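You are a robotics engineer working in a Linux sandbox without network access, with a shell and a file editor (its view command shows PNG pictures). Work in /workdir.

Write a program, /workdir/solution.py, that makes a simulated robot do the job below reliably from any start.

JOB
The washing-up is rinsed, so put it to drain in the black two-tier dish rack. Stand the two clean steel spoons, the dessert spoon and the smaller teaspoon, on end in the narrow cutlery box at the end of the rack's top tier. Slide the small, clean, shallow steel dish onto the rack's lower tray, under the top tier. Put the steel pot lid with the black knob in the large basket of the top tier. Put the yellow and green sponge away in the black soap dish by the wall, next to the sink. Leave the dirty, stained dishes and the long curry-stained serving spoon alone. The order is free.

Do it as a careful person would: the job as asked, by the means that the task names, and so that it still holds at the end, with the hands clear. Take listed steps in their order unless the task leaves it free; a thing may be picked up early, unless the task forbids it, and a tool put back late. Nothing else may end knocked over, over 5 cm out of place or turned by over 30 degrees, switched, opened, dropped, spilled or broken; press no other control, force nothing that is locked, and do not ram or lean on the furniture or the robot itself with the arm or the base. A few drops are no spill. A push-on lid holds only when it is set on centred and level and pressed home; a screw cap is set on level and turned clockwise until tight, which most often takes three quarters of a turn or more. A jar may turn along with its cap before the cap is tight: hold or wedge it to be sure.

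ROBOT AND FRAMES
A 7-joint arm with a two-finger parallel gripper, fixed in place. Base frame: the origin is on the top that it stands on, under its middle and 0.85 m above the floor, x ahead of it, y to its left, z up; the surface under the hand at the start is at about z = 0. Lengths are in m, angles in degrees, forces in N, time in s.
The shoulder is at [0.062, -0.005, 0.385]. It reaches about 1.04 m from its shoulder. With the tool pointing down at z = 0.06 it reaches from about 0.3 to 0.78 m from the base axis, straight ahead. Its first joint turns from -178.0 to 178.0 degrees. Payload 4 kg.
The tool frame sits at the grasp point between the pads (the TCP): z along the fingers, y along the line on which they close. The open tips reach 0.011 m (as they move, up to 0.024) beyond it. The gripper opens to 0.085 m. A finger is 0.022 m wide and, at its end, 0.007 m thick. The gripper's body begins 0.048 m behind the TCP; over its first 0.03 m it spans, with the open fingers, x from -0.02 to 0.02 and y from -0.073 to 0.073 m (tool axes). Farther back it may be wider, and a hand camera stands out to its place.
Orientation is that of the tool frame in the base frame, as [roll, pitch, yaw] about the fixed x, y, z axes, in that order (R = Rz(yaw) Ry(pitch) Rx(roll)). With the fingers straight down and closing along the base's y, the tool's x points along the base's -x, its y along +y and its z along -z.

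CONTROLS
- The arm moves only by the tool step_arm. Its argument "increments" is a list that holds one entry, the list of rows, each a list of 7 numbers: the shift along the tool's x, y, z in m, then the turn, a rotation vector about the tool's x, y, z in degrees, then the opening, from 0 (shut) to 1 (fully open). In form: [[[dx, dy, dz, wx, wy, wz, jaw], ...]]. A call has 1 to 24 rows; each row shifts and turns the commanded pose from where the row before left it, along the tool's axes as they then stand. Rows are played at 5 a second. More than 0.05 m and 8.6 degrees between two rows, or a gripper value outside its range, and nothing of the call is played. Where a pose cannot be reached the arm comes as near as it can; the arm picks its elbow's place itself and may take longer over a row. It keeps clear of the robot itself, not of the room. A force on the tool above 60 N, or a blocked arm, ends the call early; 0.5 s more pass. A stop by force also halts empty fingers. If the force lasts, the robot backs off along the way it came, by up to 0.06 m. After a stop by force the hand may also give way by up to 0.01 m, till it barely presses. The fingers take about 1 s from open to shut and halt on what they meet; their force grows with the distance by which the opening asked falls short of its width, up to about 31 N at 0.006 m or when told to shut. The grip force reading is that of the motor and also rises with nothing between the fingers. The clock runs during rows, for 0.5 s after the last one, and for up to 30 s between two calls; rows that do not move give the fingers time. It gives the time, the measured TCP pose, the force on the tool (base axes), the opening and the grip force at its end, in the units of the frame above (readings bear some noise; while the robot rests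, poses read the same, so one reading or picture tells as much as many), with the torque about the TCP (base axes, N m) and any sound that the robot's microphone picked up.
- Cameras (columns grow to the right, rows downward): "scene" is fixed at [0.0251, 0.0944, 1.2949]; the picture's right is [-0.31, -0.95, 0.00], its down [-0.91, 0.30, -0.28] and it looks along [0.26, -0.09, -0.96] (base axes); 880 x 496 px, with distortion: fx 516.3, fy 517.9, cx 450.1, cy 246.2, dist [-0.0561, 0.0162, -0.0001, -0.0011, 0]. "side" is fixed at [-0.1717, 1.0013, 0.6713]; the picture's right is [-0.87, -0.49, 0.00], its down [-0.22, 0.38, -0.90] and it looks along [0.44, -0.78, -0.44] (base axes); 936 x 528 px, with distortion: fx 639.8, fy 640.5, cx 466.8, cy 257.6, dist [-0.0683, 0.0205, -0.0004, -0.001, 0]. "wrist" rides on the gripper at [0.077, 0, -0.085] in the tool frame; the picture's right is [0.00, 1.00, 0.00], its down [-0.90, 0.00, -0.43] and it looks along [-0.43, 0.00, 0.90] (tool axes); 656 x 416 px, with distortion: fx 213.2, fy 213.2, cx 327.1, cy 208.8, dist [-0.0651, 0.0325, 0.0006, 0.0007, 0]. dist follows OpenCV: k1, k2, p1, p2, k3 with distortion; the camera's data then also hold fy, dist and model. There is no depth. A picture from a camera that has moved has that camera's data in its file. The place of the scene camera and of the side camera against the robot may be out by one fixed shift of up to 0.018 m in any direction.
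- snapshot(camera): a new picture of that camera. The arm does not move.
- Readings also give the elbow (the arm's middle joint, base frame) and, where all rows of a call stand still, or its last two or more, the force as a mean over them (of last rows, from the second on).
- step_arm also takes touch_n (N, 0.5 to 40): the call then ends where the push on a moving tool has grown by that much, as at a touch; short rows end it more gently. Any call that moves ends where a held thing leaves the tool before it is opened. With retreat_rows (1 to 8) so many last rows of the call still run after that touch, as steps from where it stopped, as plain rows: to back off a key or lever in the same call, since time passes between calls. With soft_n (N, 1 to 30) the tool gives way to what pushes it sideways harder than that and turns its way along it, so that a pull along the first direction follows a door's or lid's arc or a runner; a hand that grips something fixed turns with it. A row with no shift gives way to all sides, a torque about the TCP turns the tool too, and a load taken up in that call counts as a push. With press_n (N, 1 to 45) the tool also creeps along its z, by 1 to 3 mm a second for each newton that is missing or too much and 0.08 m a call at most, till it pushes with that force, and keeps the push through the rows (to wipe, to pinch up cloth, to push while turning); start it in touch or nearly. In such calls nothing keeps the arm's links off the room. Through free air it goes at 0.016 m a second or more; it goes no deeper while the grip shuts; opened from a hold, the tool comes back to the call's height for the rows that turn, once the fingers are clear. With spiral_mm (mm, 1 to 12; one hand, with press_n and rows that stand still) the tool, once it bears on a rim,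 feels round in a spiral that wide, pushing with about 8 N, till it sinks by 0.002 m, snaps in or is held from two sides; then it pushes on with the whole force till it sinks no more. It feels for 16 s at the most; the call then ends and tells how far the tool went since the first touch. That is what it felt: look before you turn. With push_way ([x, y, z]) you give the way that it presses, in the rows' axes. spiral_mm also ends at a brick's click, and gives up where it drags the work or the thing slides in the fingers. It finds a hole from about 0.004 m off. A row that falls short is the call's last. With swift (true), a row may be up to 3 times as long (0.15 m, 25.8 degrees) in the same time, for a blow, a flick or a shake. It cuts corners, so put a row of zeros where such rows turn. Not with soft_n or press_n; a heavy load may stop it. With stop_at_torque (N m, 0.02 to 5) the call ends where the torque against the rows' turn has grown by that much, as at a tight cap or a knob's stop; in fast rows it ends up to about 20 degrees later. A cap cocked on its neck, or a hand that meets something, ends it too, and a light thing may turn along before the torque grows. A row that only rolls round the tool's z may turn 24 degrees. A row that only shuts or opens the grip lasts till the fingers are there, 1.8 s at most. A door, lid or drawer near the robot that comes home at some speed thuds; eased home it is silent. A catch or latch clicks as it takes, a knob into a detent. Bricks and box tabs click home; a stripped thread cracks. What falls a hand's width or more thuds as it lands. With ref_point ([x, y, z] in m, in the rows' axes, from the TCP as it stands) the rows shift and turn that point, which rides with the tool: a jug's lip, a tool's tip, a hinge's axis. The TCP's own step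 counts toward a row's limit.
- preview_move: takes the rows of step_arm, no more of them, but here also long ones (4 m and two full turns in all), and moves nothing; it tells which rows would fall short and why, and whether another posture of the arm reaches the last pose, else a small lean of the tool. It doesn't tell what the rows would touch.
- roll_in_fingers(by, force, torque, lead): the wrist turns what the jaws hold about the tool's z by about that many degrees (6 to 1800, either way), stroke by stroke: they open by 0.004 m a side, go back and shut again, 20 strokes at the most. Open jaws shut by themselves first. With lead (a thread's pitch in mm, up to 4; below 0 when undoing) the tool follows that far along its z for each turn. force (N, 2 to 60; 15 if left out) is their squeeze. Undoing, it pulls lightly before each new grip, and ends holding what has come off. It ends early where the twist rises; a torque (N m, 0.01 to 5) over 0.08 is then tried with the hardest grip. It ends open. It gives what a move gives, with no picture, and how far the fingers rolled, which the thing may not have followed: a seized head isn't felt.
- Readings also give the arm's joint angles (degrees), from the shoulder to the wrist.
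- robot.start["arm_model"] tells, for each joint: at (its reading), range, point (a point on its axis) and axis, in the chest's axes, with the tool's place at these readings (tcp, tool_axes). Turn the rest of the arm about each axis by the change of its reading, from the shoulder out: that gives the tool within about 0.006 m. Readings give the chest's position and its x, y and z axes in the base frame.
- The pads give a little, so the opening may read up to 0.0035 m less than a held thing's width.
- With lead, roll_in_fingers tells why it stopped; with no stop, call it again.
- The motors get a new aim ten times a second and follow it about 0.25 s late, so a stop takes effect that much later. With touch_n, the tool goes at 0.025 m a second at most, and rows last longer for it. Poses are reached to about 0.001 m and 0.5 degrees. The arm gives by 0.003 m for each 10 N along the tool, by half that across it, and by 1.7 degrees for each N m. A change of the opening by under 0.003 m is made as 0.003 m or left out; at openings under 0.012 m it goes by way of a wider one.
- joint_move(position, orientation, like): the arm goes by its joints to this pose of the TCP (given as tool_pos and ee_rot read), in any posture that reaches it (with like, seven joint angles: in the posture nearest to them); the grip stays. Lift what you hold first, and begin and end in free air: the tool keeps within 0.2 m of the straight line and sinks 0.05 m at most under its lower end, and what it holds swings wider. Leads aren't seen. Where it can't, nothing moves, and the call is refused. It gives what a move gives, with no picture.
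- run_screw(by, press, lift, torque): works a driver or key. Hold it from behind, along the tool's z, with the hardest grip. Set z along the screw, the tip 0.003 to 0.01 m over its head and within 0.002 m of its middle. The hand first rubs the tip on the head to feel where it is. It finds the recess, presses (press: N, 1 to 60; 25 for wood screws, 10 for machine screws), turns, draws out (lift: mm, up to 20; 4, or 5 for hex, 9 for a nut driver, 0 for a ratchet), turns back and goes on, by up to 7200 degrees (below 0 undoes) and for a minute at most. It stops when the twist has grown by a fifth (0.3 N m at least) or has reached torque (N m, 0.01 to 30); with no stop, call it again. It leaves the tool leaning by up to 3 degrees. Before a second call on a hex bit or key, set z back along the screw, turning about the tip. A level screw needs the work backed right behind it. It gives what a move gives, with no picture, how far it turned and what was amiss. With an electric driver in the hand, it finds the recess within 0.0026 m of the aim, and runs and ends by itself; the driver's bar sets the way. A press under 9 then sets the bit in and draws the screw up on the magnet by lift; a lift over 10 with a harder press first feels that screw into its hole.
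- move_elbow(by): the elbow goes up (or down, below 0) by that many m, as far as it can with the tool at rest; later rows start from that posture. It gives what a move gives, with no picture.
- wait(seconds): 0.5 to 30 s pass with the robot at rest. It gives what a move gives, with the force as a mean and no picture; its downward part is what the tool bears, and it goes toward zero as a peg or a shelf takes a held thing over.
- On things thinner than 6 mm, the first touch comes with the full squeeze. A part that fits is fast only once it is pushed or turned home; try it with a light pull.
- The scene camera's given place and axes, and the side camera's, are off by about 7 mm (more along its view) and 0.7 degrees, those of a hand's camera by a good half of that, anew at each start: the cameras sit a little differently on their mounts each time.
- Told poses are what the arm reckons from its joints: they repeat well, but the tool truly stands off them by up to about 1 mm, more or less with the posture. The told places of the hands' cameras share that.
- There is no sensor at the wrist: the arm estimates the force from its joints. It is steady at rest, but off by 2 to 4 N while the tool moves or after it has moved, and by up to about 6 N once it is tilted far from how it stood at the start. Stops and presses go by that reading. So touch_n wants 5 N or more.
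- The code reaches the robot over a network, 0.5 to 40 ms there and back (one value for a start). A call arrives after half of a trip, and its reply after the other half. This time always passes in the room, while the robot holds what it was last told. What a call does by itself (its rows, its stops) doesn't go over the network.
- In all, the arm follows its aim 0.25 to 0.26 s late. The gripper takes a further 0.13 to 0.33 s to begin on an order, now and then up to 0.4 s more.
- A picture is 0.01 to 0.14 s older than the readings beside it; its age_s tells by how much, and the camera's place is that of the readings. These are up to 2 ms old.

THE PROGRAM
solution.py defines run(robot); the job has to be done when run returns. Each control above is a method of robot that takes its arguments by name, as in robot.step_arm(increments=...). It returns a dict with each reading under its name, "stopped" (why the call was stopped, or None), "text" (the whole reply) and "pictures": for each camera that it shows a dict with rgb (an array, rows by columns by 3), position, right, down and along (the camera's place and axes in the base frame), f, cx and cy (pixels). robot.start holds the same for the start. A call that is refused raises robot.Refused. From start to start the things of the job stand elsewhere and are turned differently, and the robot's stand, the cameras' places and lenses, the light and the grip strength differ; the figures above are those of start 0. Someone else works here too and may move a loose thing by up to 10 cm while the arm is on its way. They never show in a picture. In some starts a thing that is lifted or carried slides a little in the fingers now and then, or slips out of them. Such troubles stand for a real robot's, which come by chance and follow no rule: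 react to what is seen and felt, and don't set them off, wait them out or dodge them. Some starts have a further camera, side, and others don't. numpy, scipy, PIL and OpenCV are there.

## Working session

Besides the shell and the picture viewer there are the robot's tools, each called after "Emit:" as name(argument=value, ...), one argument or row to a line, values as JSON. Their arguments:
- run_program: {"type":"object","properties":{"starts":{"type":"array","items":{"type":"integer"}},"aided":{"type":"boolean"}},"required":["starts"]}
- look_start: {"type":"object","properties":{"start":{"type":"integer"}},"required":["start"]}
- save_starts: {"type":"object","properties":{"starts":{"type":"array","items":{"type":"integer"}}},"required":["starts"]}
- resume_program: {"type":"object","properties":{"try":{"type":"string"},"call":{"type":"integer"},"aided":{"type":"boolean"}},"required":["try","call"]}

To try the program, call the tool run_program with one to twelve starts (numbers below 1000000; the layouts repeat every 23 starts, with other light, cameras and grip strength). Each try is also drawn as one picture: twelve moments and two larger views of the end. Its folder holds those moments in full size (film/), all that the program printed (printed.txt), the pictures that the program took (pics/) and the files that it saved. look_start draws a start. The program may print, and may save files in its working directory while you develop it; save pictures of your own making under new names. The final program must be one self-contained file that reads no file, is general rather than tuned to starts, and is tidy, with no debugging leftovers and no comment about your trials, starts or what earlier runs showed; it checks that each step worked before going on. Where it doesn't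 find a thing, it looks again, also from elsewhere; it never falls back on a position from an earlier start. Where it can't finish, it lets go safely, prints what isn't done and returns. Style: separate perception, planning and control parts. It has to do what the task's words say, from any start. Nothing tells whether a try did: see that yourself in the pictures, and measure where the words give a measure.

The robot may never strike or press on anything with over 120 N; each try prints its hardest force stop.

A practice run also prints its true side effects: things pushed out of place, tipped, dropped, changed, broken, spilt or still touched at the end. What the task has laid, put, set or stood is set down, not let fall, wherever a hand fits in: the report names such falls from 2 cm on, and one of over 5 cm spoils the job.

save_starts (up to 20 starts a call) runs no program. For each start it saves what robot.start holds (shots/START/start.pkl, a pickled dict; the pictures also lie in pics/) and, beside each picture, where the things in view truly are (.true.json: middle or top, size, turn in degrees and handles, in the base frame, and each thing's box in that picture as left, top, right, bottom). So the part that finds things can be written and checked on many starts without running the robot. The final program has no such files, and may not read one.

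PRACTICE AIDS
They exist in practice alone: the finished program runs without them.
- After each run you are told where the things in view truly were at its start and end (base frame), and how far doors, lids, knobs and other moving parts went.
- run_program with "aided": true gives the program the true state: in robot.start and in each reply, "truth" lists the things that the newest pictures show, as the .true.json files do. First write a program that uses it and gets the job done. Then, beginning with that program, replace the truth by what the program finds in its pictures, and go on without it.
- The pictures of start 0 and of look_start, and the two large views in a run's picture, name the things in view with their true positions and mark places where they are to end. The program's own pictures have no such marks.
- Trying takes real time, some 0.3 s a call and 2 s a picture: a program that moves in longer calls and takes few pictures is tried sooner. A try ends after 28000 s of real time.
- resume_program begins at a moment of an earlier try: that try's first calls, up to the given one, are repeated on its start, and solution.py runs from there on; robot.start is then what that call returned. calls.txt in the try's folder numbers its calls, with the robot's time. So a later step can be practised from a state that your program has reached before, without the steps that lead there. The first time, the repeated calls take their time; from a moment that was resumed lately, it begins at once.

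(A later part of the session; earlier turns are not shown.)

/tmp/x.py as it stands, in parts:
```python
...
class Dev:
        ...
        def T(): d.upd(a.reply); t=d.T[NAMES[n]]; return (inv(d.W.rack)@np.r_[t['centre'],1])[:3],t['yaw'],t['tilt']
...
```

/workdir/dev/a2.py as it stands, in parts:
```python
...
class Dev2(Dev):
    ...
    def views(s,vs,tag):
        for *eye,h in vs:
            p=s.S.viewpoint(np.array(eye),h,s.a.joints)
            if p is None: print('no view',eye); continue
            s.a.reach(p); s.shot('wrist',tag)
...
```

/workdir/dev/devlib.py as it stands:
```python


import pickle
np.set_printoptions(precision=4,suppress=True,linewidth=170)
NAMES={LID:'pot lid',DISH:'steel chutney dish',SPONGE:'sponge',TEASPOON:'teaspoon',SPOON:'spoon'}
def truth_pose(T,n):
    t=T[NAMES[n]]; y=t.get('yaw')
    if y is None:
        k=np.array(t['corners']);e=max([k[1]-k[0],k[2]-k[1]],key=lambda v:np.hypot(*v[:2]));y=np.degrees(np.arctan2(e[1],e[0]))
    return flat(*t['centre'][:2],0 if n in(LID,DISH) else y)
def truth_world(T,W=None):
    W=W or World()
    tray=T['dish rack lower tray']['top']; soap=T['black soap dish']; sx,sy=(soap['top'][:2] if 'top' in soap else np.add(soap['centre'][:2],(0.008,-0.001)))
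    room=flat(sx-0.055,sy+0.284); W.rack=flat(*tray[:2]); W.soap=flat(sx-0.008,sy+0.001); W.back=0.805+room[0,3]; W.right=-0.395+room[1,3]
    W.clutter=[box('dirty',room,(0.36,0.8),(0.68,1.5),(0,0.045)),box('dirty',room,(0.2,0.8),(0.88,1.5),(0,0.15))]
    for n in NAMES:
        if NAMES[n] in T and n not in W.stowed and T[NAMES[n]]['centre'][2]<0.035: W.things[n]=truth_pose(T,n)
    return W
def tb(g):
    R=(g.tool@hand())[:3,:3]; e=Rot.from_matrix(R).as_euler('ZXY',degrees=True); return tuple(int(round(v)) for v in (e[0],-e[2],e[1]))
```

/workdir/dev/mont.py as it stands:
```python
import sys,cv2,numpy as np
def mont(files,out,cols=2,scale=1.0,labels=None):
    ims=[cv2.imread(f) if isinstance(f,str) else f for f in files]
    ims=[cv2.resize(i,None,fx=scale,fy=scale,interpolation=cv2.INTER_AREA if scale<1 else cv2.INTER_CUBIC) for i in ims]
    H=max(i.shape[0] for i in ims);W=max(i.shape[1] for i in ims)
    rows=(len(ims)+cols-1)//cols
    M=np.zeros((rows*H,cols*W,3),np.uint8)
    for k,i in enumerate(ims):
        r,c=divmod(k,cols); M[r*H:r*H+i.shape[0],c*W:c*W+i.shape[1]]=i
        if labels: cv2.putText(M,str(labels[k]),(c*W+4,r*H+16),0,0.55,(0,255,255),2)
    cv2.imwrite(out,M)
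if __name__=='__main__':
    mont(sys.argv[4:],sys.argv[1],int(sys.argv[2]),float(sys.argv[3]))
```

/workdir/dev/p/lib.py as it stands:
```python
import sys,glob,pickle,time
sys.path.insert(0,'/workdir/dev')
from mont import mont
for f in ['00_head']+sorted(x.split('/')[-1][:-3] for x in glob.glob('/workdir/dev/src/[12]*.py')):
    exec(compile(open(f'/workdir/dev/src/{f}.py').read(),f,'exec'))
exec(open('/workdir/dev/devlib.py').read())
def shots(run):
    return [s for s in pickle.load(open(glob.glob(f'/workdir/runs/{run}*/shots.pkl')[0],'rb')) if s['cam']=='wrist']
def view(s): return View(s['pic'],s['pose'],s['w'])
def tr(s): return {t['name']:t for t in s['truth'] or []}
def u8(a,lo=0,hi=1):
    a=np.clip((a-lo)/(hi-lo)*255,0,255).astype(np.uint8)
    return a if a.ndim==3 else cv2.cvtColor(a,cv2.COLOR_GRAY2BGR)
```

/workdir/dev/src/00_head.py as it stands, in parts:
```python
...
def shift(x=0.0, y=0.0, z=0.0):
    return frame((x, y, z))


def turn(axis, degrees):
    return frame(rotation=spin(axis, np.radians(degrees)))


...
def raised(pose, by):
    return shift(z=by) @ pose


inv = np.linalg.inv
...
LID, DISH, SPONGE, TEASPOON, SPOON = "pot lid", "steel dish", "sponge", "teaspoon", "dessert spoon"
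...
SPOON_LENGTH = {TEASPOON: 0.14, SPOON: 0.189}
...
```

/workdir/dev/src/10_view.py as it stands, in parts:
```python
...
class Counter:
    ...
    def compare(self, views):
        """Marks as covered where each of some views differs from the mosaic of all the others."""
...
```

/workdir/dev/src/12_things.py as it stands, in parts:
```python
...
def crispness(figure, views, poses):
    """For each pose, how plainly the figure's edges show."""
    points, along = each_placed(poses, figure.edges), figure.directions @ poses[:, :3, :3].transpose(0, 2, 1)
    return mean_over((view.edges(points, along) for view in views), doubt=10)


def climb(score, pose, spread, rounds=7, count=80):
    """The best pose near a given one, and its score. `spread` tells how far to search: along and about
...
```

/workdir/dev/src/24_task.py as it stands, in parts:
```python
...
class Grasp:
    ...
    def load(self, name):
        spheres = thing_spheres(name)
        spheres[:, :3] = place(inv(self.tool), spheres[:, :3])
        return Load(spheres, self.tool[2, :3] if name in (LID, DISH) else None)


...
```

```bash
cd /workdir && cat > dev/p/i.py <<'EOF'
exec(open('/workdir/dev/p/lib.py').read())
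def rests(name):
    n=SPOON_LENGTH[name]
    return dict(up=np.eye(4),flip=shift(z=.105*n)@turn(Y,4)@turn(X,180),left=turn(X,17),right=turn(X,-17))
for k in map(int,sys.argv[1:]):
    C=pickle.load(open(f'/tmp/C{k}.pkl','rb')); C.compare(C.views); S=shots(f'023_start{k}')
    for i,s in enumerate(S):
        n=s['tag'][3:]
        if s['tag'][:3]=='at ' and n in SPOON_LENGTH and s['w']<.03:
            V=[view(S[i-1]),view(s)]
            for v in V: C.add(v)
            C.compare(V); T=tr(s); tp=truth_pose(T,n); o=''
            if np.abs(truth_pose(tr(S[i-1]),n)-tp).max()>.02: continue
            for key,a in rests(n).items():
                q,sc=climb(lambda P:crispness(FIGURES[n],V,P@a),tp,(.003,.003,0,0,0,1.5)); e=inv(tp)@q
                o+=f' | {key} {sc:.2f} {e[0,3]*1000:4.1f} {e[1,3]*1000:4.1f}'
            print(k,n[:4],'tilt',T[NAMES[n]]['tilt'],o)
            del C.views[12:]
EOF
python3 dev/p/i.py 2 3 5
```

```text
2 teas tilt 0  | up 0.12  0.6 -0.7 | flip 0.10 -0.4 -0.6 | left 0.11 -1.4  1.2 | right 0.13  2.8 -1.4
2 teas tilt 1  | up 0.66  1.3 -0.5 | flip 0.39 -2.0  1.0 | left 0.52 -0.4  2.6 | right 0.52  1.5 -1.5
2 teas tilt 0  | up 0.75 -0.0  0.8 | flip 0.64  5.0  0.6 | left 0.69 -0.4  2.9 | right 0.75  0.1 -0.6
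2 teas tilt 176  | up 0.58 -2.1  0.6 | flip 0.65  1.6  0.5 | left 0.61  1.0  3.3 | right 0.56 -2.5 -2.6
2 teas tilt 176  | up 0.71 -6.3  1.3 | flip 0.83  1.1  1.2 | left 0.70 -3.9  3.0 | right 0.66 -2.7 -0.8
2 dess tilt 0  | up 0.75  0.4  1.0 | flip 0.54  4.7  0.9 | left 0.66 -0.1  4.6 | right 0.63  1.8 -1.0
2 dess tilt 0  | up 0.76  0.9  0.8 | flip 0.53  6.3  0.8 | left 0.67  0.3  4.6 | right 0.62  0.3 -2.3
3 teas tilt 0  | up 0.60 -1.1  0.1 | flip 0.61  2.0  0.5 | left 0.59 -1.4  3.1 | right 0.56 -2.0 -2.5
3 teas tilt 5  | up 0.60 -0.9 -0.2 | flip 0.57  1.6 -0.1 | left 0.57 -1.6  2.4 | right 0.47  1.2 -0.8
3 teas tilt 5  | up 0.60  0.0 -0.0 | flip 0.56  3.0  0.0 | left 0.52  0.3  2.7 | right 0.50 -1.6 -2.5
3 teas tilt 5  | up 0.59 -1.6  0.4 | flip 0.50  3.0  0.5 | left 0.53 -1.5  2.8 | right 0.47 -2.0  0.4
3 teas tilt 5  | up 0.77 -1.9 -0.1 | flip 0.60  0.1 -0.0 | left 0.74 -2.8  2.0 | right 0.67 -4.3 -2.9
3 dess tilt 0  | up 0.79  1.0  0.4 | flip 0.56 -2.9 -0.9 | left 0.69  0.3  3.2 | right 0.64  0.4 -2.4
3 dess tilt 17  | up 0.54  0.0 -1.2 | flip 0.44  2.3  0.9 | left 0.70  1.3  2.4 | right 0.46 -0.8 -1.4
3 dess tilt 17  | up 0.52  2.6 -0.2 | flip 0.41 -0.0 -0.5 | left 0.59  1.3  2.3 | right 0.49 -1.2 -0.6
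3 dess tilt 17  | up 0.58  1.5 -1.2 | flip 0.54  1.1  2.4 | left 0.71  1.5  2.0 | right 0.57  1.0 -1.4
3 dess tilt 177  | up 0.63 -7.2  0.8 | flip 0.75  3.2  0.2 | left 0.52 -5.1  1.0 | right 0.65 -2.7 -2.8
5 teas tilt 0  | up 0.68  0.6  0.5 | flip 0.64  3.2  0.6 | left 0.61 -0.9  3.6 | right 0.63 -0.6 -2.2
5 dess tilt 0  | up 0.70  1.1 -0.6 | flip 0.54  4.7 -0.6 | left 0.66  2.8  1.6 | right 0.49  0.8 -2.1
5 dess tilt 0  | up 0.68  1.5  0.4 | flip 0.46  5.7 -0.4 | left 0.58  2.4  1.7 | right 0.57 -0.4 -3.5
```

```bash
cd /workdir && cat > dev/p/j.py <<'EOF'
exec(open('/workdir/dev/p/lib.py').read())
rng=np.random.default_rng(1); R={}
for k in range(1,7):
    C=pickle.load(open(f'/tmp/C{k}.pkl','rb')); C.compare(C.views); S=shots(f'023_start{k}'); T={}
    for i,s in enumerate(S):
        T.update(tr(s)); tag,_,n=s['tag'].partition(' ')
        if tag in('hover','at','after') and NAMES[n] in tr(s):
            t=T[NAMES[n]]
            if (t.get('tilt') or 0)>3 or (k==2 and 28<i<42): continue
            if tag=='after' and n in SPOON_LENGTH: continue
            v=view(s); C.add(v); del C.views[12:]; tp=raised(truth_pose(T,n),t['centre'][2]-{LID:.028,DISH:.015,SPONGE:.016}.get(n,t['centre'][2]))
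            f=lambda P:crispness(FIGURES[n],[v],P); sp=(.003,.003,0,0,0,2*(n not in(LID,DISH)))
            q,sc=climb(f,tp@shift(.001,-.001),sp,5,40); e=inv(tp)@q; bad=[]
            for d in (.012,.02,.04,.08):
                a=rng.uniform(0,6.3); bad.append(climb(f,tp@shift(d*np.cos(a),d*np.sin(a)),sp,5,40))
            R.setdefault((n,tag),[]).append((sc,np.hypot(*e[:2,3])*1000,max([b for p,b in bad if np.hypot(*(inv(tp)@p)[:2,3])>.006])))
for key,r in R.items(): r=np.array(r); print(key,'good',np.sort(r[:,0])[:6].round(2),'err',r[:,1].max().round(1),'bad',np.sort(r[:,2])[-4:].round(2))
EOF
python3 dev/p/j.py
```

```text
('pot lid', 'hover') good [0.9  0.91 0.92 0.93 0.94 0.95] err 1.7 bad [0.45 0.47 0.48 0.53]
('pot lid', 'at') good [0.81 0.82 0.84 0.86 0.86 0.91] err 2.5 bad [0.42 0.43 0.43 0.45]
('pot lid', 'after') good [0.87 0.92 0.95 0.95 0.96 1.01] err 2.0 bad [0.49 0.49 0.51 0.53]
('steel dish', 'hover') good [0.63 0.66 0.68 0.68 0.74 0.82] err 2.0 bad [0.25 0.3  0.31 0.43]
('steel dish', 'at') good [0.62 0.63 0.64 0.66 0.68 0.71] err 6.3 bad [0.66 0.7  0.71 0.74]
('steel dish', 'after') good [0.77 0.78 0.81 0.84 0.85 0.9 ] err 2.5 bad [0.46 0.49 0.5  0.64]
('sponge', 'hover') good [0.54 0.63 0.67 0.69 0.73 0.84] err 2.5 bad [0.41 0.41 0.42 0.43]
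('sponge', 'at') good [0.54 0.56 0.56 0.57 0.59 0.72] err 4.8 bad [0.34 0.44 0.46 0.55]
('sponge', 'after') good [0.72 0.76 0.77 0.79 0.81] err 1.3 bad [0.35 0.39 0.42 0.55]
('teaspoon', 'hover') good [0.55 0.64 0.65 0.68 0.71 0.8 ] err 2.1 bad [0.35 0.44 0.45 0.47]
('teaspoon', 'at') good [0.59 0.6  0.61 0.66 0.72 0.76] err 1.7 bad [0.33 0.35 0.4  0.46]
('dessert spoon', 'hover') good [0.58 0.61 0.64 0.66 0.69 0.73] err 1.7 bad [0.45 0.46 0.52 0.53]
('dessert spoon', 'at') good [0.6  0.64 0.67 0.68 0.69 0.72] err 2.9 bad [0.42 0.44 0.52 0.53]
```

```bash
cd /workdir && ls -la dev/src
cat dev/src/10_view.py | sed -n 95,200p; grep -c REFUSED runs/023_start*/printed.txt; cat dev/fake.py; cat dev/t7.py
```

```text
total 76
drwxr-xr-x 2 agent agent  4096 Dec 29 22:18 .
drwxr-xr-x 4 agent agent  4096 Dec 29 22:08 ..
-rw-r--r-- 1 agent agent  4348 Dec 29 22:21 00_head.py
-rw-r--r-- 1 agent agent 12234 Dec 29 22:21 10_view.py
-rw-r--r-- 1 agent agent  7405 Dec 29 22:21 12_things.py
-rw-r--r-- 1 agent agent  7070 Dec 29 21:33 20_kin.py
-rw-r--r-- 1 agent agent  8512 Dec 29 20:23 22_plan.py
-rw-r--r-- 1 agent agent 16012 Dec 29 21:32 24_task.py
-rw-r--r-- 1 agent agent  3894 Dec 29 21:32 30_arm.py
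        free = cv2.erode(cv2.remap(self.free * (1 - glare), uv, None, cv2.INTER_NEAREST), np.ones((5, 5)))
        self.weight = free * np.clip(2 * fineness - 0.7, 0, 1)
        sharp, soft = (cv2.remap(image, uv, None, cv2.INTER_LINEAR, borderMode=cv2.BORDER_REFLECT)
                       for image in (self.grey, blur(self.grey, 1)))
        grey = sharp + np.clip(fineness - 1.2, 0, 1) * (soft - sharp)
        pattern = blur(grey, 0.7) - blur(grey, 2.0)
        self.pattern = pattern / np.exp(0.5 * blur(np.log(blur(pattern ** 2, 2) + 0.02 ** 2), 10))
        dy, dx = np.gradient(self.pattern)
        xx, xy, yy = blur(dx * dx, 3), blur(dx * dy, 3), blur(dy * dy, 3)
        self.lines = np.clip(4 * np.hypot(xx - yy, 2 * xy) / (xx + yy + 0.01) - 2.2, 0, 1)
        self.cover = np.maximum(self.lines, 0.4)

    def colours(self, points):
        """The colours at which points are seen, and whether they are."""
        uv = self.camera.project(points)
        return sample(self.rgb, uv).astype(np.float32), sample(self.free, uv)

    def edges(self, points, directions):
        """How plainly edges run through some points in some directions, from -1 to 1, and whether they are seen."""
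        uv = self.camera.project(points)
        du, dv = np.moveaxis(unit(self.camera.project(points + 0.001 * directions) - uv)[..., None], -2, 0)
        down, across = sample(self.slope_down, uv), sample(self.slope_across, uv)
        over, along = ((du * down - dv * across) ** 2).mean(-1), ((du * across + dv * down) ** 2).mean(-1)
        return (over - 3 * along) / (over + 3 * along + 0.004) + 0.25, sample(self.free, uv)

    def covered(self, points):
        """How surely the counter behind some points is hidden, from 0 to 1, and what this view's word weighs."""
        eye = self.camera.pose[:3, 3]
        cells = cell_of(eye + (points - eye) * eye[2] / np.maximum(eye[2] - points[..., 2:], 1e-3))
        return sample(self.cover, cells), sample(self.weight, cells)


CELL, CORNER, CELLS = 0.0015, np.array([-0.05, -0.4]), (580, 800)


def cell_points(level=0.0, every=1):
    """The grid on which the counter is mapped: x runs down its rows and y along its columns."""
    x, y = (first + CELL * np.arange(0, count, every) for first, count in zip(CORNER, CELLS))
    return np.stack(np.broadcast_arrays(x[:, None], y, level), -1)


def cell_of(points):
    return ((np.asarray(points)[..., :2] - CORNER) / CELL)[..., ::-1]


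class Counter:
    """The speckles of the granite as all views show them. They serve to correct the camera's place,
    and to tell things from the counter: whatever lies there hides them."""
    MOUNT_ERROR = np.array([0.003, 0.003, 0.008] + [0.007] * 3)
    POSE_ERROR = np.array([0.0005] * 3 + [0.001] * 3)
    MATCH_ERROR = 0.0004

    def __init__(self):
        self.views = []
        self.correction = np.zeros(6)

    @staticmethod
    def matches(first, second, both, reach):
        """Points where two patterns show the same speckles: as the first and as the second has them."""
        half, found = 11, []
        rows, columns = np.nonzero(cv2.erode(both.astype(np.uint8), np.ones((2 * half + 1,) * 2))[::18, ::18])
        for i, j in zip(18 * rows, 18 * columns):
            wide = half + reach
            if min(i, j) < wide or i + wide >= CELLS[0] or j + wide >= CELLS[1]:
                continue
            fit = cv2.matchTemplate(second[i - wide:i + wide + 1, j - wide:j + wide + 1],
                                    first[i - half:i + half + 1, j - half:j + half + 1], cv2.TM_CCOEFF_NORMED)
            u, v = np.unravel_index(fit.argmax(), fit.shape)
            if min(u, v) == 0 or max(u, v) == 2 * reach or fit[u, v] < 0.6:
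                continue
            sides = np.array([[fit[u - 1, v], fit[u + 1, v]], [fit[u, v - 1], fit[u, v + 1]]])
            fraction = (sides[:, 0] - sides[:, 1]) / (2 * sides.sum(1) - 4 * fit[u, v] - 1e-9)
            found.append([(i, j), np.array([i + u, j + v]) - reach + fraction])
        spots = CORNER + CELL * np.reshape(found, (-1, 2, 2))
        return np.concatenate([spots, np.zeros((len(spots), 2, 1))], 2).transpose(1, 0, 2)

    def calibrate(self, views, reach):
        """Finds the error of the camera's mount and lens, and of each view's place, where views overlap."""
        for view in views:
            view.seen_by(view.told.corrected(self.correction))
        owners, pixels = [], []
        for (i, a), (j, b) in itertools.combinations(enumerate(views), 2):
            here, there = self.matches(a.pattern, b.pattern, np.minimum(a.weight, b.weight) > 0.2, reach)
            owners += [(i, j)] * len(here)
            pixels += list(np.stack([a.camera.project(here), b.camera.project(there)], 1))
        owners, pixels = np.reshape(owners, (-1, 2)), np.reshape(pixels, (-1, 2, 2))

        def cameras(numbers):
            return [view.told.corrected(numbers[:6] * self.MOUNT_ERROR).corrected(own * self.POSE_ERROR)
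                    for view, own in zip(views, numbers[6:].reshape(-1, 6))]

        def misfit(numbers):
            spots = np.zeros((len(owners), 2, 3))
            for i, camera in enumerate(cameras(numbers)):
                if (owners == i).any():
                    spots[owners == i] = camera.hit(pixels[owners == i])
            return (spots[:, 0, :2] - spots[:, 1, :2]).ravel() / self.MATCH_ERROR

        numbers = adjust(misfit, 6 + 6 * len(views))
        self.dbg = len(owners), np.median(abs(misfit(numbers))) * .4, abs(numbers[6:]).max()
        self.correction, self.views = numbers[:6] * self.MOUNT_ERROR, list(views)
        for view, camera in zip(views, cameras(numbers)):
            view.seen_by(camera)

    @staticmethod
    def share(view):
runs/023_start1/printed.txt:0
runs/023_start2/printed.txt:5
runs/023_start3/printed.txt:2
runs/023_start4/printed.txt:2
runs/023_start5/printed.txt:3
runs/023_start6/printed.txt:6
"""kinematic stand-in for the robot: dry runs of planning code"""
import pickle,json,numpy as np,sys,time
from scipy.spatial.transform import Rotation as Rot
class Fake:
    class Refused(Exception): pass
    def __init__(s,i,M):
        s.M=M; s.start=pickle.load(open(f'/workdir/shots/{i}/start.pkl','rb')); T={}
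        for c in s.start['pictures']:
            for t in json.load(open(f'/workdir/shots/{i}/pics/000_{c}.true.json'))['things']: T[t['name']]=t
        s.start['truth']=list(T.values()); s.K=M['Kinematics'](s.start); s.q=np.radians(s.start['joint angles']); s.w=0.085; s.t=0; s.verbose=True
    def rep(s):
        p=s.K.pose(s.q)
        return dict(tool_pos=list(np.round(p[:3,3],4)),ee_rot=list(np.round(Rot.from_matrix(p[:3,:3]).as_euler('xyz',degrees=True),2)),grip_width=s.w,gripper_force=0,wrist_force=[0,0,0],torque=[0,0,0],stopped=None,time=round(s.t,1),truth=s.start['truth'],**{'joint angles':list(np.degrees(s.q))})
    def joint_move(s,position,orientation,like):
        d=np.abs(np.array(like)-np.degrees(s.q)).max(); s.t+=0.9+d/20; s.q=np.radians(like)
        if s.verbose: print('   jm',np.round(position,2),np.round(like),'travel',round(d))
        return s.rep()
    def step_arm(s,increments,**k):
        p=s.K.pose(s.q)
        for r in increments[0]:
            p=p@s.M['frame'](r[:3],Rot.from_rotvec(r[3:6],degrees=True).as_matrix()); q,m=s.K.follow(s.q,p,4); s.q=q[0]; s.w=r[6]*0.085; s.t+=0.2
            if m[0]>0.002 or s.K.slack(s.q)<0: print('   !! short',m,np.degrees(s.q).round())
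        s.t+=0.5; return s.rep()
    def snapshot(s,camera): return dict(s.rep(),pictures=s.start['pictures'])
if __name__=='__main__':
    import os; M={}; exec(compile(open('/workdir/solution.py').read(),'solution.py','exec'),M); os.chdir('/tmp')
    for i in sys.argv[1:]:
        t=time.time(); r=Fake(int(i),M); M['run'](r); print('start',i,'cpu',round(time.time()-t,1),'sim',round(r.t))
import sys,time; sys.path.insert(0,'dev')
M={}; exec(open('solution.py').read(),M); globals().update(M)
from fake import Fake
for i in range(23):
    r=Fake(i,M); T={t['name']:t for t in r.start['truth']}; W=truth_world(T); P=Planner(r.K); S=Strategy(P,W); o=[]; t=time.time(); q=np.radians([40,40,0,80,0,60,0])
    for n in NAMES:
        P.solids=W.solids(); g,st=S.plan(n,q)
        if g is None: o.append('NONE'); continue
        o.append(str(tb(g)).replace(' ','')+('S' if st else ''))
        if st: W.things[n]=st.way[-1]; P.solids=W.solids(); g,st=S.plan(n,q)
        del W.things[n]; P.solids=W.solids(); b=S.berth(n,g,q); W.stowed[n]=b.way[-1]
        if n in SPOON_LENGTH: o[-1]+=f"@{(inv(W.rack)@b.way[-1])[0,3]:.3f}"
    print(i,*o,round(time.time()-t,1))
```

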